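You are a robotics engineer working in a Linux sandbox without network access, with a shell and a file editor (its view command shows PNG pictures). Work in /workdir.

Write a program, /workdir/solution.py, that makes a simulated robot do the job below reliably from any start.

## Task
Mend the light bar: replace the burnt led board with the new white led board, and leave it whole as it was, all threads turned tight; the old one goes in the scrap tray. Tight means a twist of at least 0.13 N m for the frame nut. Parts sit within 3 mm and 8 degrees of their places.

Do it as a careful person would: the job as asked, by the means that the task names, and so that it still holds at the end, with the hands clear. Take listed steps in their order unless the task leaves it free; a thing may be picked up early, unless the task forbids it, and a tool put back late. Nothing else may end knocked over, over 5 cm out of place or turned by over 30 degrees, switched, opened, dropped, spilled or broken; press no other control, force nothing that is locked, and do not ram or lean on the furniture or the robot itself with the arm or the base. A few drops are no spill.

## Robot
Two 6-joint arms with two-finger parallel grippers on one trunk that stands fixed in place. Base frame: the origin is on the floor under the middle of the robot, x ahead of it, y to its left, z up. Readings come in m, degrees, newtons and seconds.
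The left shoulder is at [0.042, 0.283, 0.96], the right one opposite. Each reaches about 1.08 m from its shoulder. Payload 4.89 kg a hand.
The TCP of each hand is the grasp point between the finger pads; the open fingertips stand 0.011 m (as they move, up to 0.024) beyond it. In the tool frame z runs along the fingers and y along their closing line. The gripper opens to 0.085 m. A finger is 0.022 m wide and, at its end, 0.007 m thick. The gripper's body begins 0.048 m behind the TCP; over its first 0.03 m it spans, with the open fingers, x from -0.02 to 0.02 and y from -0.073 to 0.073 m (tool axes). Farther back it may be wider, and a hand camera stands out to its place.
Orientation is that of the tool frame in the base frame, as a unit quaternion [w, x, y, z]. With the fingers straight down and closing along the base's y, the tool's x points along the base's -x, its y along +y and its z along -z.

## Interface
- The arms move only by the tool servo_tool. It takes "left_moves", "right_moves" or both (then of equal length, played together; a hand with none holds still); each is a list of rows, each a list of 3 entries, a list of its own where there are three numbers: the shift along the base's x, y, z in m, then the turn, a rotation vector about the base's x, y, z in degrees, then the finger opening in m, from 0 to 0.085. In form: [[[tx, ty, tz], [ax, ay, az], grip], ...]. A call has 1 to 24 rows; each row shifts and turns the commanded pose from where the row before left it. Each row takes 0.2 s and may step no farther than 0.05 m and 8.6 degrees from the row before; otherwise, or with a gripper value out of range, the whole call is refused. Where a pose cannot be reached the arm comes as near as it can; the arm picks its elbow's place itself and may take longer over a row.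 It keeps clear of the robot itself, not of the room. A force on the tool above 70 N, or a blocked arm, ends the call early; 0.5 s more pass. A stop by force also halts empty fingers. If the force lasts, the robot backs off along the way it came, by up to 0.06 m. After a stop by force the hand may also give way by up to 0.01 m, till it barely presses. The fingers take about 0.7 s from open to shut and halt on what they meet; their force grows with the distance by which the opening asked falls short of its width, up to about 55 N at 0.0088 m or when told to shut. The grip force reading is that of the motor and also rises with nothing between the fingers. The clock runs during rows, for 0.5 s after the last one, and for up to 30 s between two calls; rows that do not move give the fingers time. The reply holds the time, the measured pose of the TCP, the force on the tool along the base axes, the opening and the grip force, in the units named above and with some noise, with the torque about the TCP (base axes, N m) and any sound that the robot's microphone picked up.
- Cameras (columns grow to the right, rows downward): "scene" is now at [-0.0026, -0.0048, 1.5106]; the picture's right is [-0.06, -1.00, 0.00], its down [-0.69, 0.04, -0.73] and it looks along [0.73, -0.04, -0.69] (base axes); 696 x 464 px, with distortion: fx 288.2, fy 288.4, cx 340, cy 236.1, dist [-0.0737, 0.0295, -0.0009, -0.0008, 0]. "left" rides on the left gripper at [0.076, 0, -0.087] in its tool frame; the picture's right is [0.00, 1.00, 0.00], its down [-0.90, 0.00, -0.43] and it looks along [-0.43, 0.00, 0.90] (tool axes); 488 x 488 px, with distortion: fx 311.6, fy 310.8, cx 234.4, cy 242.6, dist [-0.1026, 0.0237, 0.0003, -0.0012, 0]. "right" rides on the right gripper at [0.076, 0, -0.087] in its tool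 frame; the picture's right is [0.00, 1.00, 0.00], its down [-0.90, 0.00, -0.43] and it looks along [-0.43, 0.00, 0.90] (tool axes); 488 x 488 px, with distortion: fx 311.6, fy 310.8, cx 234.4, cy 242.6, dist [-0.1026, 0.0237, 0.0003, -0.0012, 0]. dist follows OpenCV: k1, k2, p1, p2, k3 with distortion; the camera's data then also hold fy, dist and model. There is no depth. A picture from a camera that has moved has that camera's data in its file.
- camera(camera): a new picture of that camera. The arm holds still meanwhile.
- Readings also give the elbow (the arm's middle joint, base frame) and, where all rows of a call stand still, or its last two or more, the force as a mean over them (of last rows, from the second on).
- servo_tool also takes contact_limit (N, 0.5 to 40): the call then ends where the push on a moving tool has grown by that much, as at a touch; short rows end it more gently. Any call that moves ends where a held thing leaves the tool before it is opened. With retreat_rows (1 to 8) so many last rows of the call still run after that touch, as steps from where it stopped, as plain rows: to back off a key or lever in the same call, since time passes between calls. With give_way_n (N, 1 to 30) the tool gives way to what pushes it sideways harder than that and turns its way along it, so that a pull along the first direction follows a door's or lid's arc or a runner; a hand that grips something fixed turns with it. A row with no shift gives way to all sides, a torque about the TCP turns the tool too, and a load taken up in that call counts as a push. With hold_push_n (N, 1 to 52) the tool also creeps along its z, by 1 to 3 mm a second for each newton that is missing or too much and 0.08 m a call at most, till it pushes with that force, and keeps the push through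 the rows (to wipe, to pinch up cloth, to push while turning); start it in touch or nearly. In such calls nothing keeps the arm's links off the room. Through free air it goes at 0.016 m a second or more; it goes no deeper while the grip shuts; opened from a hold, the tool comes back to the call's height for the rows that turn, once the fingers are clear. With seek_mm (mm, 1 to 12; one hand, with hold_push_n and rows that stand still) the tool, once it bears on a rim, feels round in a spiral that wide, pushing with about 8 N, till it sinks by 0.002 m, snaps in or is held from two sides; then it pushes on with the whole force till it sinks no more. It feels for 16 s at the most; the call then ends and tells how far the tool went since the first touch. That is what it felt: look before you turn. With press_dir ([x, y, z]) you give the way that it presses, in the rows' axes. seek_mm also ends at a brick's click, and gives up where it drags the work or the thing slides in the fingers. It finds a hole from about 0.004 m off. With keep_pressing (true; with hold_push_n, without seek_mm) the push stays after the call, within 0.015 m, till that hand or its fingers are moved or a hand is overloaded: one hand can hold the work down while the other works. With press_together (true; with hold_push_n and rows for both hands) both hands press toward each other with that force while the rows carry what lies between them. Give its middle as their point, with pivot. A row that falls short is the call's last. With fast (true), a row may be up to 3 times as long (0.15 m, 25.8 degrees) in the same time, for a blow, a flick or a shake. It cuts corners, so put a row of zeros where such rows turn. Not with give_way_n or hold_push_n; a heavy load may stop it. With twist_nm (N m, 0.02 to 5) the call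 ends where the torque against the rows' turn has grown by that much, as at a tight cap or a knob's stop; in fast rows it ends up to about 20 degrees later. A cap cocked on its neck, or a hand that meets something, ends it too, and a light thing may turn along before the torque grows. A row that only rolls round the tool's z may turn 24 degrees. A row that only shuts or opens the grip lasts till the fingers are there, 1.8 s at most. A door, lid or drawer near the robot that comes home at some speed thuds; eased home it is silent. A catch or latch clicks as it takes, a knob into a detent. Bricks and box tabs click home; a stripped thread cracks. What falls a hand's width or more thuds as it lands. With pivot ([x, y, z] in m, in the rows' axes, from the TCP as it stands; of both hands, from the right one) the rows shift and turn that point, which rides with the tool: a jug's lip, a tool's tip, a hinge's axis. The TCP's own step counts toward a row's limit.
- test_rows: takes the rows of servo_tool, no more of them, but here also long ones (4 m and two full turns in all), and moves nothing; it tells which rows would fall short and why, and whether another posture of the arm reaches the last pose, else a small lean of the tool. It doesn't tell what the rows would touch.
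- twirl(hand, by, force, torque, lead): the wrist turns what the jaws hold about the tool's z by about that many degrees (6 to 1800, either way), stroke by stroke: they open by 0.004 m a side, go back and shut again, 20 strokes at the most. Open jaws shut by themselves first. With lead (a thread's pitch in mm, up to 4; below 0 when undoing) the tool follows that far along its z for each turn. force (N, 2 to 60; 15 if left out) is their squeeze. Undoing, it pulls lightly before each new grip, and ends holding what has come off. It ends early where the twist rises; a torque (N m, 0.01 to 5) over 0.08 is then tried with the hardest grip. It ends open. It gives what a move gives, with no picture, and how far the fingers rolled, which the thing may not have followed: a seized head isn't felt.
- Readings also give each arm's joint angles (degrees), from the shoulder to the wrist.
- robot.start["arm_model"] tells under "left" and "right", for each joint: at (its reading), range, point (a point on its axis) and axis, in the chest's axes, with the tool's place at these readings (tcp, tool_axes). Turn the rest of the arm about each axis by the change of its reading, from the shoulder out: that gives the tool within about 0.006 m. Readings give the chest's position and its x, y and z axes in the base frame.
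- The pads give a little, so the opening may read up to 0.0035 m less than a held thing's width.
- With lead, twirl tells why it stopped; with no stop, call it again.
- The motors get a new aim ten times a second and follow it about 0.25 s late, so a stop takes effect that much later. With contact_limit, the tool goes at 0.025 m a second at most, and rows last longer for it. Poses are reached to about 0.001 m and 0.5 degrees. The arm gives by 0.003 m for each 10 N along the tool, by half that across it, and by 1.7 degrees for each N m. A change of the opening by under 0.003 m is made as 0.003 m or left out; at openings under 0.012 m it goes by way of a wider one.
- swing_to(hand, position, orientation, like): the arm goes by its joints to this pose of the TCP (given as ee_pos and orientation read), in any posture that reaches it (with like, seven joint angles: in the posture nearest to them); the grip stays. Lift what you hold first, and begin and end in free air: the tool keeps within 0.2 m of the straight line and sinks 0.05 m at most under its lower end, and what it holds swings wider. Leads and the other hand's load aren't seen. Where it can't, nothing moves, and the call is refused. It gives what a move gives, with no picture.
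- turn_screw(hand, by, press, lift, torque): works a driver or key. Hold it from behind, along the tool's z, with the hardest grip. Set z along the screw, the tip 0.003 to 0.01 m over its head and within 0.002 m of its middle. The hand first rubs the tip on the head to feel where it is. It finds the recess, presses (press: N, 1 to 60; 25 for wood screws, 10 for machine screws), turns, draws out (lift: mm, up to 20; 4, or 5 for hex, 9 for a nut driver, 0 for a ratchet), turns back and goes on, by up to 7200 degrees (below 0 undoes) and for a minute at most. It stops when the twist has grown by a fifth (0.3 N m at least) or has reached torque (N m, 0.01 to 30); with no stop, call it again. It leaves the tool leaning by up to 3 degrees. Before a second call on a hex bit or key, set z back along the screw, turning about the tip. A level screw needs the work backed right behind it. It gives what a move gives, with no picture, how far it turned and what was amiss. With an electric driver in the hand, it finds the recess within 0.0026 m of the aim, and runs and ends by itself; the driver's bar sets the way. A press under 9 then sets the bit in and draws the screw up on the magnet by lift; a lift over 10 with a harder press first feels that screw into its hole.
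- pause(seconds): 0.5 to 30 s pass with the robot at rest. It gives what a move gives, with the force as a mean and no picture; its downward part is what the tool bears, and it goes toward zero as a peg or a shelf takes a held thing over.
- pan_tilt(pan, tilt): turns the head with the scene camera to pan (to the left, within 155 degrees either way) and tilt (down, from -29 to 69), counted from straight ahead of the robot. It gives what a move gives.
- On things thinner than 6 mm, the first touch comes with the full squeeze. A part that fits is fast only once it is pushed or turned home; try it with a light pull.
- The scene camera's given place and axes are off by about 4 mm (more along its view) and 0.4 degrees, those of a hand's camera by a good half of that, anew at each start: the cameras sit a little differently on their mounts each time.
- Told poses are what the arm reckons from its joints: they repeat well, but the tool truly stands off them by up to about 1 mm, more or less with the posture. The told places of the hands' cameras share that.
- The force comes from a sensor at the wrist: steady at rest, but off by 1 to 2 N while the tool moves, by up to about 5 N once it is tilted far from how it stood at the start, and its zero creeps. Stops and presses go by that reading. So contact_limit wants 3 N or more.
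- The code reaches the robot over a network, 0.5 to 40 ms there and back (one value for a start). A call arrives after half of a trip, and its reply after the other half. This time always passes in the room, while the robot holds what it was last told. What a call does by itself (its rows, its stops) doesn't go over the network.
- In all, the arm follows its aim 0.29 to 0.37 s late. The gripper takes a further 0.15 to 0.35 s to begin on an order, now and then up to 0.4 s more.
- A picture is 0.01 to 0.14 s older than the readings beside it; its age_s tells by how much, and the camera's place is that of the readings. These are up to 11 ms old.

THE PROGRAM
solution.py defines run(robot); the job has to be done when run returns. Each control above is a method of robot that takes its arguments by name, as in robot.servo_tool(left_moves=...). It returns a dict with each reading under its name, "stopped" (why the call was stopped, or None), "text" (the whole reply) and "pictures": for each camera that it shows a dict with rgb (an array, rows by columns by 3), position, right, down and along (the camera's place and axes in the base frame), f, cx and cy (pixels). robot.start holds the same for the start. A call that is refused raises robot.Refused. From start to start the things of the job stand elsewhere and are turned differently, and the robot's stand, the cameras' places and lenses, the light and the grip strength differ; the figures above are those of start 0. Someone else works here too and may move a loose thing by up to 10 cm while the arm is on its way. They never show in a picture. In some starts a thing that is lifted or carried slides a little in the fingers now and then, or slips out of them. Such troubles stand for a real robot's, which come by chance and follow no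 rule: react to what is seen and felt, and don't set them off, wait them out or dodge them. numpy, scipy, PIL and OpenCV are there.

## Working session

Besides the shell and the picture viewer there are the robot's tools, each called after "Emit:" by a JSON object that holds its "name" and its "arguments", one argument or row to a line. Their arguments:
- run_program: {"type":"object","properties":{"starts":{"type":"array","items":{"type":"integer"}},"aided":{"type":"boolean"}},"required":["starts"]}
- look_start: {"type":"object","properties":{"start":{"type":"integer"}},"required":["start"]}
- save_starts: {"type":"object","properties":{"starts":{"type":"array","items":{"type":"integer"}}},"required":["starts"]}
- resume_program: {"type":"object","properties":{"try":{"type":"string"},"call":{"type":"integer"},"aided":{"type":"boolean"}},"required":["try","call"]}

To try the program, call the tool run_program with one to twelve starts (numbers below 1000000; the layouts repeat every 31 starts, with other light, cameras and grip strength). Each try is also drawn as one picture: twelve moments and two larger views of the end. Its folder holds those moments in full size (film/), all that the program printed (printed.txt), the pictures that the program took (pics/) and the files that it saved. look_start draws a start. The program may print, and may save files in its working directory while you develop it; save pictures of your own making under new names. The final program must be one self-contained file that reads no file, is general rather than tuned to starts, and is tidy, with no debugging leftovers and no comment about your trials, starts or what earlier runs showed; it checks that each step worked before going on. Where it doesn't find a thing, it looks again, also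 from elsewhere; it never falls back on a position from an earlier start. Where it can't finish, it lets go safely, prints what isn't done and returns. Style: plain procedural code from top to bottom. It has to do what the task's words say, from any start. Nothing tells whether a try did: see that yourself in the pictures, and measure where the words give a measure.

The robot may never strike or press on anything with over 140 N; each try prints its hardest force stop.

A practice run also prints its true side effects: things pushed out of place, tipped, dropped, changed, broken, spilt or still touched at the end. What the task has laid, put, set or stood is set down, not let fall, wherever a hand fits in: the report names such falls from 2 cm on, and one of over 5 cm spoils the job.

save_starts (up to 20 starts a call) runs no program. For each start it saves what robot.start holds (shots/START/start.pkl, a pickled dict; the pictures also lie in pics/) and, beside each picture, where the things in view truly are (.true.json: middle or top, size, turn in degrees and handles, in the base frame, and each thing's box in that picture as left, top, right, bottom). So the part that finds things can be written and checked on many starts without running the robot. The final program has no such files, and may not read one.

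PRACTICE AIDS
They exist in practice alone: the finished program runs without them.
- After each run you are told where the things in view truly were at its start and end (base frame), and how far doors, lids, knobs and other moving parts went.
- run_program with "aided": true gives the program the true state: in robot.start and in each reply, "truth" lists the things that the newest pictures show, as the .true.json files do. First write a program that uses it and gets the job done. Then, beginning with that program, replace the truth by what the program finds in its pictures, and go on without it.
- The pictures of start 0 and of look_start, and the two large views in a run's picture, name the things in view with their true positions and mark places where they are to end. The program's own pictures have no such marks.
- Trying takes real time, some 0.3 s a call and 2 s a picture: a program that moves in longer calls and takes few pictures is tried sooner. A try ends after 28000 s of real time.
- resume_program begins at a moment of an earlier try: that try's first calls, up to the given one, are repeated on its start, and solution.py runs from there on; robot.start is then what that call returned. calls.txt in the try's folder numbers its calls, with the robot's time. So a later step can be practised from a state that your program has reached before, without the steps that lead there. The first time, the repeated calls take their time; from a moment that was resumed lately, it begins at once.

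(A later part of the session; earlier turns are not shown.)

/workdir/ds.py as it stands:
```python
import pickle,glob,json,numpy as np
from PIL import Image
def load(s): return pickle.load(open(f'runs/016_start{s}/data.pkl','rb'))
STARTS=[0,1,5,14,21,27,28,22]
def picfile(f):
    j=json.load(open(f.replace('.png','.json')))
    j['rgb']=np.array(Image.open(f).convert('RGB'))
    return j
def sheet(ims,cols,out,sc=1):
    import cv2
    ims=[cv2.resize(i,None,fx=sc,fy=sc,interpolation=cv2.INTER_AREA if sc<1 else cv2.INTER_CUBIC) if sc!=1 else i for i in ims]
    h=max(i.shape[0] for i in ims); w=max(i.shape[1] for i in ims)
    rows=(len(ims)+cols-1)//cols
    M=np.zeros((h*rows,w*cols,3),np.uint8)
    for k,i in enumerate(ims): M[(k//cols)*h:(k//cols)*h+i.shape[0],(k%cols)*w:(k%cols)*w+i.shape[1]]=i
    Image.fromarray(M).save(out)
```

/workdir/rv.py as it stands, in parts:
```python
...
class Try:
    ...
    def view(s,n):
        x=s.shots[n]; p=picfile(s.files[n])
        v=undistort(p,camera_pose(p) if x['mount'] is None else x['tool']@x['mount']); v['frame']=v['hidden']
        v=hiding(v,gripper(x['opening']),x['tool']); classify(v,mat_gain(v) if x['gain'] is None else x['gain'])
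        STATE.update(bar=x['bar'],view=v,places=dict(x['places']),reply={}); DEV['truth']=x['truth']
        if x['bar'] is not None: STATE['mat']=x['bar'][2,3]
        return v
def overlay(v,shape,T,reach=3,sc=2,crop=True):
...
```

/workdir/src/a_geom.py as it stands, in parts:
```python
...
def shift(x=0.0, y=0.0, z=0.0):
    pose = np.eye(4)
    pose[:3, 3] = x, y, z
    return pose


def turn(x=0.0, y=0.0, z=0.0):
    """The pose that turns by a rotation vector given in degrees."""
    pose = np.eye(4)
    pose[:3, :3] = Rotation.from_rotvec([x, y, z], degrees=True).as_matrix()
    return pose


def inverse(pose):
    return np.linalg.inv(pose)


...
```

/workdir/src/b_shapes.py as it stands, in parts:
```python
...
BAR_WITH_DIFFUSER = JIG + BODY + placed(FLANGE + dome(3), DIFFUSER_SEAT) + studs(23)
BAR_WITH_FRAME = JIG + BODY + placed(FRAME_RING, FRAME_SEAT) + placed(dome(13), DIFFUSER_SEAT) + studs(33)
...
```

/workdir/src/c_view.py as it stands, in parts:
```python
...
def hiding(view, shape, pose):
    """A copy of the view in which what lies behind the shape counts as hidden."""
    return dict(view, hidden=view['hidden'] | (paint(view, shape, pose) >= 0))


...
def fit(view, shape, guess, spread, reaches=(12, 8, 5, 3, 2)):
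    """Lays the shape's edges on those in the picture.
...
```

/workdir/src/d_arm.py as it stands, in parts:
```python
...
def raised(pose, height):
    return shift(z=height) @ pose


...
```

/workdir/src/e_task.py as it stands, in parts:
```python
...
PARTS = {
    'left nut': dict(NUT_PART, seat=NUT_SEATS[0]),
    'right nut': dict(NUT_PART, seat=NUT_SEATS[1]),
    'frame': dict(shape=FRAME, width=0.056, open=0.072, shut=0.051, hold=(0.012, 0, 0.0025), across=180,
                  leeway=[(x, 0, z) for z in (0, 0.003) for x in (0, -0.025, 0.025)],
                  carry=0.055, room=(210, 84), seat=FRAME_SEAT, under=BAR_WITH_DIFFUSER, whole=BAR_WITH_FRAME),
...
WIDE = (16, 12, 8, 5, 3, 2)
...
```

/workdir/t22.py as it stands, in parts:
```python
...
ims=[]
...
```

Emit:
{"name": "run_program", "arguments": {
  "starts": [212,213,214,215,216,217,218,219,220,221,229,230],
  "aided": false
}}

```text
start 212: the program ran to its end; ended at 1174 s after 481 calls; force stops 0; side effects: none; picture: runs/033_start212/film.png
truly, at the start (base frame, m): white led board middle [0.81, -0.015, 0.773], turned 88.0 degrees; opal diffuser middle [0.92, 0.19, 0.791], turned -90.0 degrees; clamp frame middle [0.92, 0.19, 0.788], turned -90.0 degrees; frame nut middle [0.92, 0.276, 0.803], turned -90.0 degrees; frame nut middle [0.92, 0.104, 0.803], turned -90.0 degrees; lightbar scrap top [0.922, -0.065, 0.764], turned -90.0 degrees
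truly, at the end (base frame, m): opal diffuser middle [0.919, 0.189, 0.791], turned -91.0 degrees; clamp frame middle [0.919, 0.189, 0.788], turned -91.0 degrees; frame nut middle [0.921, 0.275, 0.803], turned 117.0 degrees; frame nut middle [0.919, 0.103, 0.803], turned 121.0 degrees; burnt led board middle [0.921, -0.065, 0.771], turned -90.0 degrees; lightbar scrap top [0.922, -0.065, 0.764], turned -90.0 degrees
truly, parts that move: near dimmer dial turns from -120 (shut) to 120 (open) degrees: 0 at the start, 0 to 0 on the way, 0 at the end; near light switch turns from -12 (shut) to 12 (open) degrees: 12 at the start, 12 to 12 on the way, 12 at the end; near light head turns from -20 (shut) to 30 (open) degrees: 0 at the start, 0 to 0 on the way, 0 at the end
The light bar is mended.

start 213: the program ran to its end; ended at 1246 s after 483 calls; force stops 0; side effects: none; picture: runs/033_start213/film.png
truly, at the start (base frame, m): white led board middle [0.767, -0.22, 0.775], turned -90.0 degrees; opal diffuser middle [0.87, 0.04, 0.791], turned -90.0 degrees; clamp frame middle [0.87, 0.04, 0.788], turned -90.0 degrees; frame nut middle [0.87, 0.126, 0.803], turned -90.0 degrees; frame nut middle [0.87, -0.046, 0.803], turned -90.0 degrees; lightbar scrap top [0.849, -0.186, 0.764], turned -93.0 degrees; light bar board middle [0.825, 0.04, 0.759], turned -90.0 degrees; light bar housing middle [0.87, 0.04, 0.779], turned -90.0 degrees; scrap tray middle [0.849, -0.186, 0.773], turned -93.0 degrees; sticky notes middle [1.02, 0.31, 0.755], turned -97.0 degrees; light bar leaflet middle [1.026, 0.04, 0.883], turned -90.0 degrees
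truly, at the end (base frame, m): opal diffuser middle [0.871, 0.041, 0.791], turned -90.0 degrees; clamp frame middle [0.87, 0.041, 0.788], turned -90.0 degrees; frame nut middle [0.871, 0.126, 0.803], turned 118.0 degrees; frame nut middle [0.869, -0.046, 0.803], turned 118.0 degrees; burnt led board middle [0.849, -0.187, 0.771], turned -93.0 degrees; lightbar scrap top [0.849, -0.186, 0.764], turned -93.0 degrees
truly, parts that move: near dimmer dial turns from -120 (shut) to 120 (open) degrees: 0 at the start, 0 to 0 on the way, 0 at the end; near light head turns from -20 (shut) to 30 (open) degrees: 0 at the start, 0 to 0 on the way, 0 at the end; near light switch turns from -12 (shut) to 12 (open) degrees: 12 at the start, 12 to 12 on the way, 12 at the end
The light bar is mended.

start 214: the program ran to its end; ended at 1281 s after 510 calls; force stops 0; side effects: none; picture: runs/033_start214/film.png
truly, at the start (base frame, m): white led board middle [0.707, -0.174, 0.773], turned -73.0 degrees; opal diffuser middle [0.82, 0.14, 0.791], turned -90.0 degrees; clamp frame middle [0.82, 0.14, 0.788], turned -90.0 degrees; frame nut middle [0.82, 0.226, 0.803], turned -90.0 degrees; frame nut middle [0.82, 0.054, 0.803], turned -90.0 degrees; lightbar scrap top [0.822, -0.115, 0.764], turned -90.0 degrees; scrap tray middle [0.822, -0.115, 0.773], turned -90.0 degrees; light bar board middle [0.775, 0.14, 0.759], turned -90.0 degrees; light bar housing middle [0.82, 0.14, 0.779], turned -90.0 degrees; sticky notes middle [0.97, 0.41, 0.755], turned -97.0 degrees; stylus middle [0.966, -0.25, 0.753], turned -78.0 degrees; mug middle [0.98, 0.55, 0.797], turned -30.0 degrees; rechargeable battery middle [0.925, 0.635, 0.775], turned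 -90.0 degrees; light bar leaflet middle [0.976, 0.14, 0.883], turned -90.0 degrees
truly, at the end (base frame, m): opal diffuser middle [0.821, 0.14, 0.791], turned -90.0 degrees; clamp frame middle [0.821, 0.14, 0.788], turned -90.0 degrees; frame nut middle [0.821, 0.225, 0.803], turned 112.0 degrees; frame nut middle [0.821, 0.053, 0.803], turned 116.0 degrees; burnt led board middle [0.822, -0.115, 0.771], turned -90.0 degrees; lightbar scrap top [0.822, -0.115, 0.764], turned -90.0 degrees
truly, parts that move: near dimmer dial turns from -120 (shut) to 120 (open) degrees: 0 at the start, 0 to 0 on the way, 0 at the end; near light head turns from -20 (shut) to 30 (open) degrees: 0 at the start, 0 to 0 on the way, 0 at the end; near light switch turns from -12 (shut) to 12 (open) degrees: 12 at the start, 12 to 12 on the way, 12 at the end; right clamp knob turns from 0 (shut) to 120 (open) degrees: 0 at the start, 0 to 0 on the way, 0 at the end
The light bar is mended.

start 215: the program ran to its end; ended at 1389 s after 658 calls; force stops 0; side effects: none; picture: runs/033_start215/film.png
truly, at the start (base frame, m): white led board middle [0.767, -0.27, 0.775], turned -90.0 degrees; opal diffuser middle [0.87, -0.01, 0.791], turned -90.0 degrees; clamp frame middle [0.87, -0.01, 0.788], turned -90.0 degrees; frame nut middle [0.87, 0.076, 0.803], turned -90.0 degrees; frame nut middle [0.87, -0.096, 0.803], turned -90.0 degrees; lightbar scrap top [0.872, -0.265, 0.764], turned -90.0 degrees; scrap tray middle [0.872, -0.265, 0.773], turned -90.0 degrees; light bar board middle [0.825, -0.01, 0.759], turned -90.0 degrees; light bar housing middle [0.87, -0.01, 0.779], turned -90.0 degrees; stylus middle [1.016, -0.4, 0.753], turned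 -78.0 degrees
truly, at the end (base frame, m): opal diffuser middle [0.87, -0.011, 0.791], turned -90.0 degrees; clamp frame middle [0.87, -0.011, 0.788], turned -90.0 degrees; frame nut middle [0.871, 0.075, 0.803], turned 101.0 degrees; frame nut middle [0.869, -0.097, 0.803], turned 115.0 degrees; burnt led board middle [0.872, -0.265, 0.771], turned -90.0 degrees; lightbar scrap top [0.872, -0.265, 0.764], turned -90.0 degrees
truly, parts that move: near light switch turns from -12 (shut) to 12 (open) degrees: 12 at the start, 12 to 12 on the way, 12 at the end; near dimmer dial turns from -120 (shut) to 120 (open) degrees: 0 at the start, 0 to 0 on the way, 0 at the end; near light head turns from -20 (shut) to 30 (open) degrees: 0 at the start, 0 to 0 on the way, 0 at the end; touch panel turns from 21 (shut) to 50 (open) degrees: 20.7 at the start, 20.7 to 20.7 on the way, 20.7 at the end
The light bar is mended.

start 216: the program ran to its end; ended at 1473 s after 821 calls; force stops 0; side effects: none; picture: runs/033_start216/film.png
truly, at the start (base frame, m): white led board middle [0.767, -0.27, 0.775], turned -90.0 degrees; opal diffuser middle [0.87, -0.01, 0.791], turned -90.0 degrees; clamp frame middle [0.87, -0.01, 0.788], turned -90.0 degrees; frame nut middle [0.87, 0.076, 0.803], turned -90.0 degrees; frame nut middle [0.87, -0.096, 0.803], turned -90.0 degrees; lightbar scrap top [0.872, -0.265, 0.764], turned -90.0 degrees; light bar board middle [0.825, -0.01, 0.759], turned -90.0 degrees; light bar housing middle [0.87, -0.01, 0.779], turned -90.0 degrees; scrap tray middle [0.872, -0.265, 0.773], turned -90.0 degrees
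truly, at the end (base frame, m): opal diffuser middle [0.87, -0.012, 0.791], turned -90.0 degrees; clamp frame middle [0.871, 0.224, 0.765], turned -90.0 degrees; frame nut middle [0.792, 0.077, 0.77], turned -42.0 degrees; frame nut middle [0.792, -0.096, 0.77], turned -47.0 degrees; burnt led board middle [0.872, -0.264, 0.771], turned -90.0 degrees; lightbar scrap top [0.872, -0.265, 0.764], turned -90.0 degrees
truly, parts that move: near light switch turns from -12 (shut) to 12 (open) degrees: 12 at the start, 12 to 12 on the way, 12 at the end; near dimmer dial turns from -120 (shut) to 120 (open) degrees: 0 at the start, 0 to 0 on the way, 0 at the end; near light head turns from -20 (shut) to 30 (open) degrees: 0 at the start, 0 to 0 on the way, 0 at the end; touch panel turns from 21 (shut) to 50 (open) degrees: 20.7 at the start, 20.7 to 20.7 on the way, 20.7 at the end
Stopped because the frame could not be seated.
Not done: put on frame, screw on left nut, screw on right nut, recheck burnt board

start 217: the program ran to its end; ended at 1193 s after 483 calls; force stops 0; side effects: none; picture: runs/033_start217/film.png
truly, at the start (base frame, m): white led board middle [0.717, -0.17, 0.775], turned -90.0 degrees; opal diffuser middle [0.82, 0.09, 0.791], turned -90.0 degrees; clamp frame middle [0.82, 0.09, 0.788], turned -90.0 degrees; frame nut middle [0.82, 0.176, 0.803], turned -90.0 degrees; frame nut middle [0.82, 0.004, 0.803], turned -90.0 degrees; lightbar scrap top [0.822, -0.165, 0.764], turned -90.0 degrees; scrap tray middle [0.822, -0.165, 0.773], turned -90.0 degrees
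truly, at the end (base frame, m): opal diffuser middle [0.819, 0.09, 0.791], turned -91.0 degrees; clamp frame middle [0.819, 0.09, 0.788], turned -90.0 degrees; frame nut middle [0.82, 0.176, 0.803], turned 106.0 degrees; frame nut middle [0.819, 0.004, 0.803], turned 29.0 degrees; burnt led board middle [0.822, -0.165, 0.771], turned -90.0 degrees; lightbar scrap top [0.822, -0.165, 0.764], turned -90.0 degrees
truly, parts that move: near dimmer dial turns from -120 (shut) to 120 (open) degrees: 0 at the start, 0 to 0 on the way, 0 at the end; near light head turns from -20 (shut) to 30 (open) degrees: 0 at the start, 0 to 0 on the way, 0 at the end; near light switch turns from -12 (shut) to 12 (open) degrees: 12 at the start, 12 to 12 on the way, 12 at the end; touch panel turns from 21 (shut) to 50 (open) degrees: 20.7 at the start, 20.7 to 20.7 on the way, 20.7 at the end
The light bar is mended.

start 218: the program ran to its end; ended at 1307 s after 531 calls; force stops 0; side effects: none; picture: runs/033_start218/film.png
truly, at the start (base frame, m): white led board middle [0.659, -0.134, 0.772], turned -71.0 degrees; opal diffuser middle [0.77, 0.04, 0.791], turned -90.0 degrees; clamp frame middle [0.77, 0.04, 0.788], turned -90.0 degrees; frame nut middle [0.77, 0.126, 0.803], turned -90.0 degrees; frame nut middle [0.77, -0.046, 0.803], turned -90.0 degrees; lightbar scrap top [0.772, -0.215, 0.764], turned -90.0 degrees; scrap tray middle [0.772, -0.215, 0.773], turned -90.0 degrees; light bar board middle [0.725, 0.04, 0.759], turned -90.0 degrees; light bar housing middle [0.77, 0.04, 0.779], turned -90.0 degrees; stylus middle [0.916, -0.35, 0.753], turned -78.0 degrees; light bar leaflet middle [0.926, 0.04, 0.883], turned -90.0 degrees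; computer mouse middle [1.0, -0.235, 0.769], turned -84.0 degrees; lid middle [1.12, -0.26, 0.96], turned -90.0 degrees; sticky notes middle [0.92, 0.31, 0.755], turned -97.0 degrees
truly, at the end (base frame, m): opal diffuser middle [0.771, 0.038, 0.791], turned -90.0 degrees; clamp frame middle [0.77, 0.038, 0.788], turned -91.0 degrees; frame nut middle [0.771, 0.124, 0.803], turned 123.0 degrees; frame nut middle [0.77, -0.048, 0.803], turned -74.0 degrees; burnt led board middle [0.771, -0.215, 0.771], turned -90.0 degrees; lightbar scrap top [0.772, -0.215, 0.764], turned -90.0 degrees
truly, parts that move: near light switch turns from -12 (shut) to 12 (open) degrees: 12 at the start, 12 to 12 on the way, 12 at the end; near dimmer dial turns from -120 (shut) to 120 (open) degrees: 0 at the start, 0 to 0 on the way, 0 at the end; touch panel turns from 21 (shut) to 50 (open) degrees: 20.7 at the start, 20.7 to 20.7 on the way, 20.7 at the end
The light bar is mended.

start 219: the program ran to its end; ended at 1239 s after 487 calls; force stops 0; side effects: none; picture: runs/033_start219/film.png
truly, at the start (base frame, m): white led board middle [0.717, -0.22, 0.775], turned -90.0 degrees; opal diffuser middle [0.82, 0.04, 0.791], turned -90.0 degrees; clamp frame middle [0.82, 0.04, 0.788], turned -90.0 degrees; frame nut middle [0.82, 0.126, 0.803], turned -90.0 degrees; frame nut middle [0.82, -0.046, 0.803], turned -90.0 degrees; lightbar scrap top [0.822, -0.215, 0.764], turned -90.0 degrees
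truly, at the end (base frame, m): opal diffuser middle [0.819, 0.038, 0.791], turned -91.0 degrees; clamp frame middle [0.819, 0.038, 0.788], turned -90.0 degrees; frame nut middle [0.82, 0.125, 0.803], turned 122.0 degrees; frame nut middle [0.819, -0.047, 0.803], turned 134.0 degrees; burnt led board middle [0.822, -0.214, 0.771], turned -90.0 degrees; lightbar scrap top [0.822, -0.215, 0.764], turned -90.0 degrees
truly, parts that move: near light head turns from -20 (shut) to 30 (open) degrees: 0 at the start, 0 to 0 on the way, 0 at the end; near light switch turns from -12 (shut) to 12 (open) degrees: 12 at the start, 12 to 12 on the way, 12 at the end; near dimmer dial turns from -120 (shut) to 120 (open) degrees: 0 at the start, 0 to 0 on the way, 0 at the end; touch panel turns from 21 (shut) to 50 (open) degrees: 20.7 at the start, 20.7 to 20.7 on the way, 20.7 at the end
The light bar is mended.

start 220: the program ran to its end; ended at 1346 s after 542 calls; force stops 0; side effects: none; picture: runs/033_start220/film.png
truly, at the start (base frame, m): white led board middle [0.782, 0.039, 0.767], turned 90.0 degrees; opal diffuser middle [0.92, 0.19, 0.791], turned -90.0 degrees; clamp frame middle [0.92, 0.19, 0.788], turned -90.0 degrees; frame nut middle [0.92, 0.276, 0.803], turned -90.0 degrees; frame nut middle [0.92, 0.104, 0.803], turned -90.0 degrees; lightbar scrap top [0.922, -0.065, 0.764], turned -90.0 degrees
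truly, at the end (base frame, m): opal diffuser middle [0.92, 0.19, 0.791], turned -91.0 degrees; clamp frame middle [0.92, 0.189, 0.788], turned -90.0 degrees; frame nut middle [0.921, 0.276, 0.803], turned 121.0 degrees; frame nut middle [0.92, 0.104, 0.803], turned -34.0 degrees; burnt led board middle [0.922, -0.065, 0.771], turned -90.0 degrees; lightbar scrap top [0.922, -0.065, 0.764], turned -90.0 degrees
truly, parts that move: near light head turns from -20 (shut) to 30 (open) degrees: 0 at the start, 0 to 0 on the way, 0 at the end; near light switch turns from -12 (shut) to 12 (open) degrees: 12 at the start, 12 to 12 on the way, 12 at the end; near dimmer dial turns from -120 (shut) to 120 (open) degrees: 0 at the start, 0 to 0 on the way, 0 at the end
The light bar is mended.

start 221: the program ran to its end; ended at 1190 s after 470 calls; force stops 0; side effects: none; picture: runs/033_start221/film.png
truly, at the start (base frame, m): white led board middle [0.77, -0.065, 0.771], turned 64.0 degrees; opal diffuser middle [0.87, 0.09, 0.791], turned -90.0 degrees; clamp frame middle [0.87, 0.09, 0.788], turned -90.0 degrees; frame nut middle [0.87, 0.176, 0.803], turned -90.0 degrees; frame nut middle [0.87, 0.004, 0.803], turned -90.0 degrees; lightbar scrap top [0.872, -0.165, 0.764], turned -90.0 degrees; scrap tray middle [0.872, -0.165, 0.773], turned -90.0 degrees
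truly, at the end (base frame, m): opal diffuser middle [0.87, 0.089, 0.791], turned -90.0 degrees; clamp frame middle [0.87, 0.088, 0.788], turned -90.0 degrees; frame nut middle [0.871, 0.175, 0.803], turned 114.0 degrees; frame nut middle [0.871, 0.003, 0.803], turned 118.0 degrees; burnt led board middle [0.872, -0.165, 0.771], turned -90.0 degrees; lightbar scrap top [0.872, -0.165, 0.764], turned -90.0 degrees
truly, parts that move: near light head turns from -20 (shut) to 30 (open) degrees: 0 at the start, 0 to 0 on the way, 0 at the end; near light switch turns from -12 (shut) to 12 (open) degrees: 12 at the start, 12 to 12 on the way, 12 at the end; near dimmer dial turns from -120 (shut) to 120 (open) degrees: 0 at the start, 0 to 0 on the way, 0 at the end; touch panel turns from 21 (shut) to 50 (open) degrees: 20.7 at the start, 20.7 to 20.7 on the way, 20.7 at the end
The light bar is mended.

start 229: the program ran to its end; ended at 167 s after 56 calls; force stops 0; side effects: none; picture: runs/033_start229/film.png
truly, at the start (base frame, m): white led board middle [0.904, -0.064, 0.803], turned -111.0 degrees; opal diffuser middle [0.87, 0.09, 0.791], turned -90.0 degrees; clamp frame middle [0.87, 0.09, 0.788], turned -90.0 degrees; frame nut middle [0.87, 0.176, 0.803], turned -90.0 degrees; frame nut middle [0.87, 0.004, 0.803], turned -90.0 degrees; lightbar scrap top [0.872, -0.165, 0.764], turned -90.0 degrees; light bar board middle [0.825, 0.09, 0.759], turned -90.0 degrees; light bar housing middle [0.87, 0.09, 0.779], turned -90.0 degrees; scrap tray middle [0.872, -0.165, 0.773], turned -90.0 degrees; light bar leaflet middle [1.026, 0.09, 0.883], turned -90.0 degrees; sticky notes middle [1.02, 0.36, 0.755], turned -97.0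 degrees
truly, at the end (base frame, m): white led board middle [0.904, -0.064, 0.803], turned -111.0 degrees; opal diffuser middle [0.87, 0.09, 0.791], turned -90.0 degrees; clamp frame middle [0.87, 0.09, 0.788], turned -90.0 degrees; frame nut middle [0.87, 0.176, 0.803], turned -90.0 degrees; frame nut middle [0.87, 0.004, 0.803], turned -90.0 degrees; lightbar scrap top [0.872, -0.165, 0.764], turned -90.0 degrees
truly, parts that move: right clamp knob turns from 0 (shut) to 120 (open) degrees: 0 at the start, 0 to 0 on the way, 0 at the end; touch panel turns from 21 (shut) to 50 (open) degrees: 20.7 at the start, 20.7 to 20.7 on the way, 20.7 at the end; left clamp knob turns from 0 (shut) to 120 (open) degrees: 0 at the start, 0 to 0 on the way, 0 at the end; near dimmer dial turns from -120 (shut) to 120 (open) degrees: 0 at the start, 0 to 0 on the way, 0 at the end; near light head turns from -20 (shut) to 30 (open) degrees: 0 at the start, 0 to 0 on the way, 0 at the end; right spring contact slides from 0 (shut) to 4 (open) mm: -0 at the start, -0 to -0 on the way, -0 at the end; left spring contact slides from 0 (shut) to 4 (open) mm: -0 at the start, -0 to -0 on the way, -0 at the end; near light switch turns from -12 (shut) to 12 (open) degrees: 12 at the start, 12 to 12 on the way, 12 at the end
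Stopped because the white board was not found.
Not done: make ready white board, unscrew left nut, unscrew right nut, lay aside frame, lay aside diffuser, scrap burnt board, put on white board, put on diffuser, put on frame, screw on left nut, screw on right nut, recheck burnt board

start 230: the program ran to its end; ended at 1252 s after 503 calls; force stops 0; side effects: none; picture: runs/033_start230/film.png
truly, at the start (base frame, m): white led board middle [0.826, -0.188, 0.772], turned 88.0 degrees; opal diffuser middle [0.92, 0.14, 0.791], turned -90.0 degrees; clamp frame middle [0.92, 0.14, 0.788], turned -90.0 degrees; frame nut middle [0.92, 0.226, 0.803], turned -90.0 degrees; frame nut middle [0.92, 0.054, 0.803], turned -90.0 degrees; lightbar scrap top [0.818, 0.015, 0.764], turned 84.0 degrees; scrap tray middle [0.818, 0.015, 0.773], turned 84.0 degrees
truly, at the end (base frame, m): opal diffuser middle [0.92, 0.138, 0.791], turned -91.0 degrees; clamp frame middle [0.921, 0.138, 0.788], turned -91.0 degrees; frame nut middle [0.921, 0.225, 0.803], turned 117.0 degrees; frame nut middle [0.92, 0.053, 0.803], turned 119.0 degrees; burnt led board middle [0.818, 0.015, 0.771], turned -96.0 degrees; lightbar scrap top [0.818, 0.015, 0.764], turned 84.0 degrees
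truly, parts that move: near light head turns from -20 (shut) to 30 (open) degrees: 0 at the start, 0 to 0 on the way, 0 at the end; near light switch turns from -12 (shut) to 12 (open) degrees: 12 at the start, 12 to 12 on the way, 12 at the end; near dimmer dial turns from -120 (shut) to 120 (open) degrees: 0 at the start, 0 to 0 on the way, 0 at the end; right clamp knob turns from 0 (shut) to 120 (open) degrees: 0 at the start, 0 to 0 on the way, 0 at the end; touch panel turns from 21 (shut) to 50 (open) degrees: 20.7 at the start, 20.7 to 20.7 on the way, 20.7 at the end
The light bar is mended.
```

```bash
cd /workdir && sed -n '/===== put_on frame/,$p' runs/033_start216/log.txt | grep -v '      \. ' | grep -v "free\|grasp" | sed 's/  */ /g' | cut -d' ' -f1,3- | cut -c1-120 | head -34
```

```text
#301 ===== put_on frame
#304 measure bar 0.85 0.97 [0.8710 -0.0124 0.7587 h90.0 t0.0] 
#307 sight frame 0.79 0.94 1.00 [0.8711 0.2294 0.7607 h89.8 t0.0] 
#313 sight frame 0.99 0.95 0.97 [0.8706 0.2292 0.8144 h89.8 t0.6] 
#313 slid [-0.32 0.11 0.02 0.03 1.17 0.02]
#316 sight frame 0.90 0.95 0.96 [0.8706 -0.0119 0.8122 h90.2 t0.7] 
#316 slid [-0.36 0.13 -0.04 0.08 -0.09 0.05]
#319 lowered 1.66 [-0.19 0.22 -1.65 -0.31 0.24 -0.03]
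#323 sight frame 0.85 0.93 1.00 [0.8714 -0.0106 0.7845 h90.0 t0.0] 
#323 measure bar 0.85 0.98 [0.8714 -0.0144 0.7589 h90.1 t0.0] 
#323 seated? frame [0.03 2.66 -0.06 2.66] 3.81 0.00
#329 sight frame 0.82 0.93 1.00 [0.8710 -0.0109 0.7845 h90.0 t0.0] 
#335 sight frame 0.94 0.97 0.94 [0.8706 -0.0120 0.8116 h90.0 t0.3] 
#335 slid [-1.61 -0.17 -1.66 -0.02 0.73 0.21]
#338 sight frame 0.94 0.97 0.97 [0.8706 -0.0122 0.8145 h90.0 t0.3] 
#338 slid [-0.21 -0.01 -0.22 -0.02 -0.04 0.00]
#341 sight frame 0.99 0.94 0.97 [0.8704 0.2261 0.8132 h90.1 t0.2] 
#341 slid [0.24 -0.01 -0.06 -0.03 0.04 0.05]
#344 lowered 1.42 [-0.10 -0.27 -1.42 -0.08 -0.30 -0.01]
#348 sight frame 0.82 0.93 1.00 [0.8711 0.2254 0.7605 h90.0 t0.0] 
#351 measure bar 0.73 0.84 [0.8710 -0.0147 0.7587 h90.1 t0.0] 
#354 sight frame 0.76 0.96 1.00 [0.8708 0.2252 0.7606 h90.0 t0.0] 
#360 sight frame 0.92 0.94 0.98 [0.8705 0.2255 0.8132 h90.2 t0.3] 
#360 slid [0.08 -0.07 -0.31 -0.02 0.94 -0.14]
#363 sight frame 0.91 0.96 0.96 [0.8706 -0.0148 0.8124 h90.2 t0.8] 
#363 slid [-0.32 -0.11 -0.25 -0.06 -0.11 -0.03]
#367 lowered 19.57 [-3.11 -0.45 -19.32 0.01 0.81 -0.08]
#371 sight frame 0.92 0.95 0.97 [0.8714 -0.0147 0.8119 h90.1 t0.1] 
#371 slid [-0.01 0.01 -0.04 -0.04 -0.28 -0.01]
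#374 lowered 20.40 [-3.18 0.40 -20.16 -0.10 0.04 -0.06]
#378 sight frame 0.93 0.96 0.97 [0.8715 -0.0134 0.8129 h90.1 t0.1] 
#378 slid [0.01 0.00 -0.04 0.03 -0.19 0.01]
#381 lowered 14.91 [-1.51 -0.17 -14.87 0.09 -0.26 -0.01]
#385 sight frame 0.91 0.96 0.97 [0.8709 -0.0167 0.8138 h90.2 t0.3] 
```

```bash
cd /workdir && grep -v '      \. ' runs/033_start229/log.txt | grep "leds\|search\|calibrate\|FAILED" | sed 's/  */ /g' | cut -c1-120 | head -20; grep "sight white" runs/033_start229/log.txt | sort -k6,6nr | head -5 | cut -c1-130; echo; python3 ev.py 033 none 3 | cut -c1-130 | grep -v "start216\|start229" | head -50
```

```text
#10 19.3 calibrate right 0.97 [0.89 -2.56 2.73 0.00 0.00 -0.00] [1.06 1.05 1.01]
#14 27.0 calibrate left 0.98 [-0.51 1.62 -0.80 -0.00 -0.00 0.00] [0.99 0.98 0.99]
#17 30.9 search white board
#21 45.4 leds 9 1 21
#28 68.5 leds 0 0 16
#32 80.9 leds 0 0 27
#35 90.8 leds 0 0 18
#42 115.0 leds 0 0 32
#46 128.0 leds 18 95 64
#50 144.4 leds 11 34 47
#53 154.3 leds 22 567 87
#53 154.3 FAILED Traceback (most recent call last):
 places[wedged] = search(name)
 File "solution.py", line 805, in search
#46 128.0 sight white board 0.33 0.62 0.75 [0.9017 -0.0515 0.7697 h62.7 t28.0] 
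#46 128.0 sight white board 0.33 0.64 0.81 [0.9004 -0.0542 0.7774 h67.2 t47.7] 
#50 144.4 sight white board 0.33 0.33 1.00 [0.8689 0.0904 0.7882 h90.0 t0.0] 
#46 128.0 sight white board 0.32 0.63 0.74 [0.9013 -0.0531 0.7716 h62.6 t28.0] 
#46 128.0 sight white board 0.30 0.56 0.71 [0.9026 -0.0590 0.7866 h57.5 t21.9] 

-- runs/033_start212
  [lay_aside frame] #207 536.4 lowered 4.46 [0.10 -0.19 -4.46 0.05 -0.26 0.14]
  [screw_on left nut] #335 769.9 measure bar 0.64 0.93 [0.9194 0.1904 0.7583 h89.9 t0.0]
-- runs/033_start213
  [] #10 19.5 calibrate right 0.68 [2.75 -2.43 -3.44 0.00 0.00 -0.00] [1.04 1.08 1.10]
  [] #13 22.4 calibrate right 0.81 [2.75 -2.39 -3.47 -0.00 0.00 0.00] [1.03 1.07 1.08]
-- runs/033_start214
  [unscrew left nut] #91 267.2 pull 2.00
  [lay_aside frame] #225 602.5 slid [0.11 -0.00 -2.69 -0.02 -0.88 0.02]
  [put_on white board] #296 741.8 slid [-0.04 0.10 -4.55 -1.00 -0.00 0.09]
-- runs/033_start215
  [screw_on right nut] #404 965.2 search right nut
  [screw_on right nut] #404 965.2 NOTE stand up right nut 70.20 False
  [screw_on right nut] #427 1009.1 NOTE stand up right nut 68.76 False
   ... 10
  [unscrew left nut] #94 263.8 slid [0.31 -0.04 2.00 0.01 1.36 0.00]
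  [lay_aside frame] #204 548.6 lowered 2.51 [-0.56 0.57 -2.45 -0.30 -0.27 0.04]
  [scrap burnt board] #246 633.3 slid [-0.18 -0.17 -3.63 -0.03 0.25 0.15]
   ... 47
-- runs/033_start217
  [screw_on left nut] #334 769.0 measure bar 0.63 0.90 [0.8205 0.0890 0.7585 h90.4 t0.0]
  [screw_on right nut] #411 979.2 measure bar 0.60 0.94 [0.8200 0.0894 0.7586 h89.5 t0.0]
-- runs/033_start218
  [scrap burnt board] #245 620.1 slid [0.00 0.13 -3.87 0.70 -0.02 0.06]
  [screw_on left nut] #334 770.0 measure bar 0.61 0.92 [0.7711 0.0382 0.7585 h90.2 t0.0]
  [screw_on right nut] #405 985.2 search right nut
-- runs/033_start219
  [unscrew right nut] #175 502.7 pull 1.33
  [screw_on right nut] #417 1017.6 measure bar 0.62 0.95 [0.8200 0.0388 0.7593 h89.2 t0.0]
-- runs/033_start220
  [screw_on left nut] #334 786.9 measure bar 0.48 0.93 [0.9202 0.1905 0.7584 h89.5 t0.0]
  [screw_on right nut] #414 1013.8 strokes 1 0
  [screw_on right nut] #415 1015.5 NOTE rebased 2.80
-- runs/033_start221
-- runs/033_start230
  [screw_on left nut] #334 790.8 measure bar 0.55 0.94 [0.9205 0.1392 0.7587 h90.3 t0.0]
  [screw_on right nut] #409 1004.6 measure bar 0.61 0.95 [0.9208 0.1381 0.7587 h89.7 t0.0]
  [screw_on right nut] #493 1237.4 twists 0.01 [0.00 0.14 0.20 0.23 0.16 0.28 0.30]
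```

```bash
cd /workdir && cat rv.py && cat pv.py
```

```text
"""Replays views of a try offline: from rv import *; S=Try('runs/017_start1'); v=S.view(n)"""
import glob,os,re,pickle,json
from ds import sheet,picfile
for f in sorted(glob.glob('/workdir/src/[a-y]_*.py')): exec(open(f).read())
_src=open('/workdir/src/z_dev.py').read(); exec(_src[:_src.index('class Counter')])
np.set_printoptions(precision=2,suppress=True,linewidth=170)
def dev(*a): print(' '.join(_f(x) for x in a))
class Try:
    def __init__(s,d):
        s.d=d; s.shots=pickle.load(open(d+'/shots.pkl','rb'))
        fs=[f for f in sorted(glob.glob(d+'/pics/*.png'),key=lambda f:int(os.path.basename(f).split('_')[0])) if not os.path.basename(f).startswith('000') and 'scene' not in f]
        s.files=dict(zip(sorted(s.shots),fs))
    def view(s,n):
        x=s.shots[n]; p=picfile(s.files[n])
        v=undistort(p,camera_pose(p) if x['mount'] is None else x['tool']@x['mount']); v['frame']=v['hidden']
        v=hiding(v,gripper(x['opening']),x['tool']); classify(v,mat_gain(v) if x['gain'] is None else x['gain'])
        STATE.update(bar=x['bar'],view=v,places=dict(x['places']),reply={}); DEV['truth']=x['truth']
        if x['bar'] is not None: STATE['mat']=x['bar'][2,3]
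        return v
def overlay(v,shape,T,reach=3,sc=2,crop=True):
    im=(255*(v['rgb']/255)**.7).astype(np.uint8); im=cv2.resize(im,None,fx=sc,fy=sc,interpolation=cv2.INTER_CUBIC)
    P,n,m=edge_points(v,shape,T); uv=pixels(v,carry(T,P))
    if len(P)==0: return im
    o,c=find_edges(v,uv,n,m,reach)
    for p,nn,oo,cc in zip(uv,n,o,c):
        q=tuple(np.round((p+.5)*sc-.5).astype(int)); col=(0,255,0) if cc>.3 and abs(oo)<1.3 else (255,0,255) if cc>.3 else (0,0,255)
        cv2.circle(im,q,1,col,-1)
    if crop:
        a=np.maximum((uv.min(0)-15)*sc,0).astype(int); b=((uv.max(0)+15)*sc).astype(int); im=im[a[1]:b[1],a[0]:b[0]]
    return im
PAL=np.array([(90,140,255),(0,0,0),(255,255,255),(255,0,0),(255,255,0),(255,128,0),(170,140,90)],np.float32)
def classes(v):
    L=v['likely'][:7]; return (np.einsum('kij,kc->ijc',L,PAL)+(1-L.sum(0))[...,None]*[0,200,0]).clip(0,255).astype(np.uint8)
fmt=_f
"""pv.py TRY n n n ... : sheet of the logged views -> o.png"""
import sys
from rv import *
S=Try('runs/'+sys.argv[1]); ims=[]
for n in map(int,sys.argv[2:]):
    p=picfile(S.files[n]); im=(255*(p['rgb']/255)**.75).astype(np.uint8).copy()
    cv2.putText(im,str(n),(5,20),0,.7,(255,255,0),2); ims.append(im)
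sheet(ims,min(3,len(ims)),'o.png',1)
```

```bash
cd /workdir && cat > t20.py <<'E'
from rv import *
S=Try('runs/033_start216'); ims=[]
for n,shape,y in ((304,BAR_WITH_DIFFUSER,-0.0124),(323,BAR_WITH_FRAME,-0.0144),(323,BAR_WITH_FRAME,-0.0118),(351,BAR_WITH_DIFFUSER,-0.0147)):
    v=S.view(n); T=shift(0.8712,y,0.7589)@turn(z=90.05)
    ims.append(overlay(v,shape,T,sc=3))
H=max(i.shape[0] for i in ims); W=np.hstack([np.pad(i,((0,H-i.shape[0]),(0,4),(0,0))) for i in ims])
cv2.imwrite('o.png',cv2.resize(W,None,fx=min(1,1500/W.shape[1]),fy=min(1,1500/W.shape[1]),interpolation=cv2.INTER_AREA)[...,::-1]); print(W.shape)
E
python3 t20.py
```

```text
(1085, 2228, 3)
```

View /workdir/o.png

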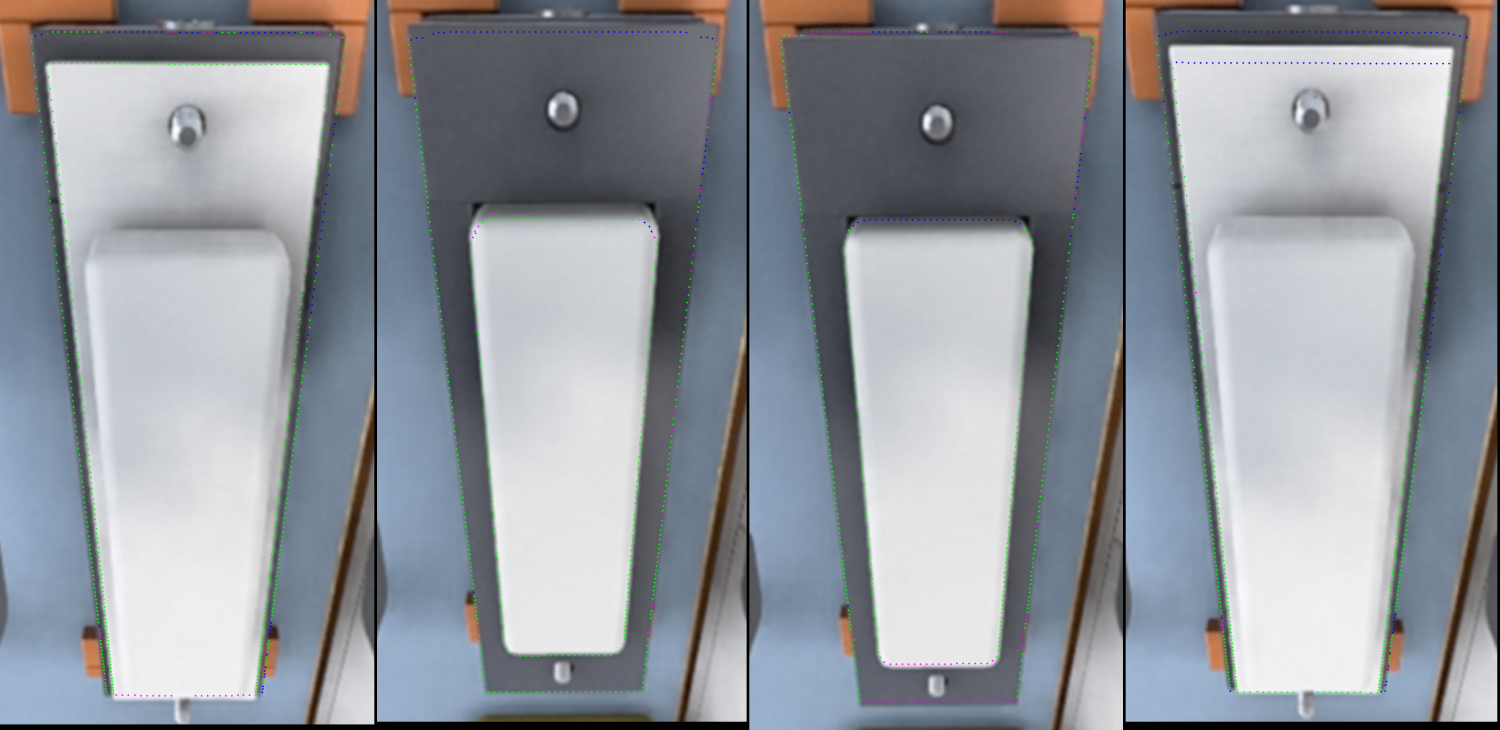

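```bash
cd /workdir && nproc && cat > t21.py <<'E'
"""collects all measure_bar views of aided runs with truth -> mb.pkl"""
from rv import *
import sys
out=[]
for d in sorted(glob.glob('runs/027_*')+glob.glob('runs/032_*')+glob.glob('runs/026_*')+glob.glob('runs/030_*')):
    if not os.path.exists(d+'/shots.pkl'): continue
    S=Try(d); step='init'; last=None; L=open(d+'/log.txt').read().split('\n'); mat=None
    for i,l in enumerate(L):
        w=l.split()
        if len(w)>3 and w[2]=='=====': step=' '.join(w[3:5]); k=0
        if len(w)>3 and w[2]=='measure' and float(w[4])>0.45 and 'err' in w:
            n=int(w[0][1:])
            if n==last: continue
            last=n
            tr=[t for t in S.shots[n]['truth'] if 'housing' in t['name']]
            if not tr: continue
            if step=='init': shape='WHOLE_BAR'; mat=float(w[8])
            elif step.startswith('screw'): shape='BAR_WITH_FRAME'
            else:
                after=any('sight' in x for x in L[max(0,i-3):i] if x.startswith(w[0]+' '))
                seq={'white':('EMPTY_BAR','BAR_WITH_NEW'),'diffuser':('BAR_WITH_NEW','BAR_WITH_DIFFUSER'),'frame':('BAR_WITH_DIFFUSER','BAR_WITH_FRAME')}[step.split()[1]]
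                shape=seq[after]
                if after and not ('seated?' in L[i+1]): continue
                if after and float(w[4])<0.7: continue
            out.append(dict(d=d,n=n,step=step,shape=shape,truth=tr[0],mat=mat))
pickle.dump(out,open('mb.pkl','wb')); print(len(out),out[0])
z=np.array([o['mat'] for o in out if o['step']=='init']); print('init z',z.mean(),z.std(),len(z))
from collections import Counter as C; print(C((o['step'],o['shape']) for o in out))
E
python3 t21.py
```

```text
2
343 {'d': 'runs/026_start12', 'n': 17, 'step': 'init', 'shape': 'WHOLE_BAR', 'truth': {'name': 'light bar housing', 'centre': [0.87, 0.09, 0.779], 'size': [0.2, 0.056, 0.038], 'yaw': -90.0, 'tilt': 0, 'foot_top_z': [0.76, 0.798]}, 'mat': 0.7583}
init z 0.7587524999999999 0.00046850160085105323 40
Counter({('put_on diffuser', 'BAR_WITH_NEW'): 53, ('put_on white', 'EMPTY_BAR'): 50, ('put_on frame', 'BAR_WITH_DIFFUSER'): 47, ('init', 'WHOLE_BAR'): 40, ('put_on diffuser', 'BAR_WITH_DIFFUSER'): 36, ('put_on white', 'BAR_WITH_NEW'): 34, ('put_on frame', 'BAR_WITH_FRAME'): 34, ('screw_on right', 'BAR_WITH_FRAME'): 28, ('screw_on left', 'BAR_WITH_FRAME'): 21})
```

```bash
cd /workdir && cat > t22.py <<'E'
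from rv import *
import sys
from multiprocessing import Pool
cv2.setNumThreads(1)
M=[o for o in pickle.load(open('mb.pkl','rb')) if o['step']!='init']
def variant(v,shape,g,hs,ts,both):
    res=[]
    for spread,reaches in ((1.5,(6,4,3,2)),(6,WIDE)):
        res.append(fit(v,shape,g,(spread,spread,hs,ts,ts,spread/2),reaches))
        if not both and res[-1][1]>0.55: break
    return max(res,key=lambda r:r[1])
V={'A cur':(0,.7,.1,0),'B +1.2':(1.2,.7,.1,0),'C both':(1.2,.7,.1,1),'D tilt':(1.2,.7,.4,1),'E tilt,z':(0,2,.4,1),'F tilt,tight':(1.2,.3,.4,1)}
def one(o):
    S=Try(o['d']); v=S.view(o['n']); x=S.shots[o['n']]
    if x['held']: v=hiding(v,PARTS[x['held']]['shape'],x['tool']@inverse(x['grip']))
    r={}
    for k,(dz,hs,ts,both) in V.items():
        g=raised(x['bar'],o['mat']+dz/1000-x['bar'][2,3]); g[1,3]=o['truth']['centre'][1]-0.002
        p,s=variant(v,globals()[o['shape']],g,hs,ts,both)
        r[k]=np.r_[(p[:3,3]-o['truth']['centre']+[0,0,.019])*1000,s]
    return r
with Pool(2) as P: R=P.map(one,M)
pickle.dump(R,open('mb_res.pkl','wb'))
for key in sorted(set((o['step'],o['shape']) for o in M)):
    print(key)
    for k in V:
        a=np.array([r[k] for r,o in zip(R,M) if (o['step'],o['shape'])==key])
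        print(f'   {k:13s} x {a[:,0].mean():5.2f}±{a[:,0].std():.2f}  y {a[:,1].mean():5.2f}±{a[:,1].std():.2f} max {np.abs(a[:,1]).max():.1f}  z {a[:,2].mean():5.2f}±{a[:,2].std():.2f}  share {a[:,3].mean():.2f} min {a[:,3].min():.2f}')
E
time python3 t22.py
```

```text
('put_on diffuser', 'BAR_WITH_DIFFUSER')
   A cur         x -0.37±0.48  y -0.55±0.81 max 2.4  z -0.75±0.51  share 0.86 min 0.71
   B +1.2        x -0.38±0.48  y -0.52±0.77 max 2.4  z -0.33±0.49  share 0.86 min 0.70
   C both        x -0.38±0.48  y -0.49±0.82 max 2.4  z -0.33±0.49  share 0.86 min 0.71
   D tilt        x -0.36±0.48  y -0.47±0.84 max 2.5  z -0.26±0.44  share 0.86 min 0.73
   E tilt,z      x -0.36±0.48  y -0.51±0.83 max 2.5  z -0.49±0.46  share 0.86 min 0.72
   F tilt,tight  x -0.36±0.48  y -0.45±0.86 max 2.5  z -0.12±0.46  share 0.86 min 0.73
('put_on diffuser', 'BAR_WITH_NEW')
   A cur         x -0.40±0.48  y -0.72±0.60 max 2.4  z -1.11±0.45  share 0.83 min 0.67
   B +1.2        x -0.42±0.48  y -0.54±0.59 max 1.9  z -0.73±0.44  share 0.83 min 0.69
   C both        x -0.42±0.48  y -0.52±0.60 max 1.9  z -0.70±0.48  share 0.83 min 0.69
   D tilt        x -0.46±0.48  y -0.49±0.59 max 1.6  z -0.64±0.53  share 0.84 min 0.70
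   E tilt,z      x -0.45±0.48  y -0.68±0.58 max 2.0  z -1.03±0.56  share 0.84 min 0.70
   F tilt,tight  x -0.47±0.47  y -0.32±0.64 max 1.8  z -0.27±0.43  share 0.83 min 0.72
('put_on frame', 'BAR_WITH_DIFFUSER')
   A cur         x -0.42±0.44  y -0.48±0.74 max 2.4  z -0.69±0.47  share 0.84 min 0.63
   B +1.2        x -0.43±0.44  y -0.44±0.75 max 2.4  z -0.30±0.48  share 0.83 min 0.60
   C both        x -0.43±0.44  y -0.41±0.78 max 2.4  z -0.31±0.48  share 0.84 min 0.61
   D tilt        x -0.41±0.44  y -0.40±0.80 max 2.5  z -0.26±0.41  share 0.84 min 0.61
   E tilt,z      x -0.41±0.44  y -0.43±0.79 max 2.5  z -0.44±0.43  share 0.84 min 0.60
   F tilt,tight  x -0.41±0.44  y -0.39±0.80 max 2.5  z -0.15±0.43  share 0.84 min 0.61
('put_on frame', 'BAR_WITH_FRAME')
   A cur         x -0.48±0.51  y -0.79±0.80 max 2.5  z -1.00±0.46  share 0.88 min 0.75
   B +1.2        x -0.48±0.51  y -0.73±0.67 max 1.9  z -0.51±0.54  share 0.87 min 0.70
   C both        x -0.48±0.51  y -0.43±0.79 max 1.7  z -0.57±0.50  share 0.89 min 0.78
   D tilt        x -0.52±0.56  y -0.45±0.79 max 1.7  z -0.59±0.44  share 0.89 min 0.81
   E tilt,z      x -0.52±0.55  y -0.52±0.79 max 1.8  z -0.91±0.43  share 0.89 min 0.81
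   F tilt,tight  x -0.51±0.56  y -0.37±0.80 max 1.7  z -0.23±0.47  share 0.89 min 0.80
('put_on white', 'BAR_WITH_NEW')
   A cur         x  0.12±0.56  y -0.44±0.70 max 1.8  z -0.79±0.52  share 0.86 min 0.70
   B +1.2        x  0.03±0.58  y -0.46±0.71 max 1.8  z -0.60±0.47  share 0.86 min 0.69
   C both        x  0.03±0.58  y -0.45±0.71 max 1.8  z -0.60±0.48  share 0.86 min 0.69
   D tilt        x  0.02±0.59  y -0.45±0.70 max 1.8  z -0.62±0.47  share 0.87 min 0.69
   E tilt,z      x  0.08±0.58  y -0.44±0.70 max 1.8  z -0.73±0.51  share 0.87 min 0.69
   F tilt,tight  x -0.09±0.62  y -0.46±0.71 max 1.8  z -0.39±0.43  share 0.86 min 0.69
('put_on white', 'EMPTY_BAR')
   A cur         x  0.25±0.52  y -0.18±0.59 max 1.4  z -0.85±0.46  share 0.91 min 0.79
   B +1.2        x  0.20±0.52  y -0.17±0.59 max 1.4  z -0.75±0.45  share 0.91 min 0.80
   C both        x  0.20±0.52  y -0.17±0.59 max 1.4  z -0.75±0.45  share 0.91 min 0.80
   D tilt        x  0.20±0.52  y -0.15±0.57 max 1.4  z -0.76±0.46  share 0.91 min 0.79
   E tilt,z      x  0.23±0.52  y -0.15±0.56 max 1.4  z -0.83±0.47  share 0.91 min 0.79
   F tilt,tight  x  0.02±0.55  y -0.25±0.59 max 1.5  z -0.43±0.50  share 0.89 min 0.78
('screw_on left', 'BAR_WITH_FRAME')
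   A cur         x  0.28±0.52  y -1.37±0.97 max 3.0  z -1.42±0.56  share 0.66 min 0.48
   B +1.2        x -0.08±0.50  y -1.36±0.81 max 2.6  z -0.57±0.65  share 0.64 min 0.48
   C both        x -0.07±0.50  y -0.94±1.00 max 2.6  z -0.58±0.67  share 0.65 min 0.48
   D tilt        x -0.03±0.52  y -0.79±0.95 max 2.4  z -0.59±0.67  share 0.66 min 0.48
   E tilt,z      x  0.49±0.63  y -0.96±1.03 max 3.0  z -1.80±0.94  share 0.70 min 0.48
   F tilt,tight  x -0.21±0.50  y -0.90±0.97 max 2.4  z -0.15±0.53  share 0.63 min 0.46
('screw_on right', 'BAR_WITH_FRAME')
   A cur         x  0.20±0.52  y -0.92±0.59 max 1.7  z -1.54±0.65  share 0.67 min 0.48
   B +1.2        x -0.14±0.48  y -1.08±0.76 max 2.5  z -0.81±0.69  share 0.65 min 0.47
   C both        x -0.15±0.48  y -1.06±0.74 max 2.5  z -0.81±0.68  share 0.65 min 0.47
   D tilt        x -0.13±0.48  y -1.01±0.78 max 2.5  z -0.72±0.59  share 0.68 min 0.46
   E tilt,z      x  0.60±0.77  y -0.13±1.66 max 4.5  z -2.39±1.07  share 0.73 min 0.51
   F tilt,tight  x -0.32±0.49  y -0.90±0.99 max 2.8  z -0.23±0.53  share 0.66 min 0.46
real	1m30.715s
user	2m56.254s
sys	0m1.290s
```

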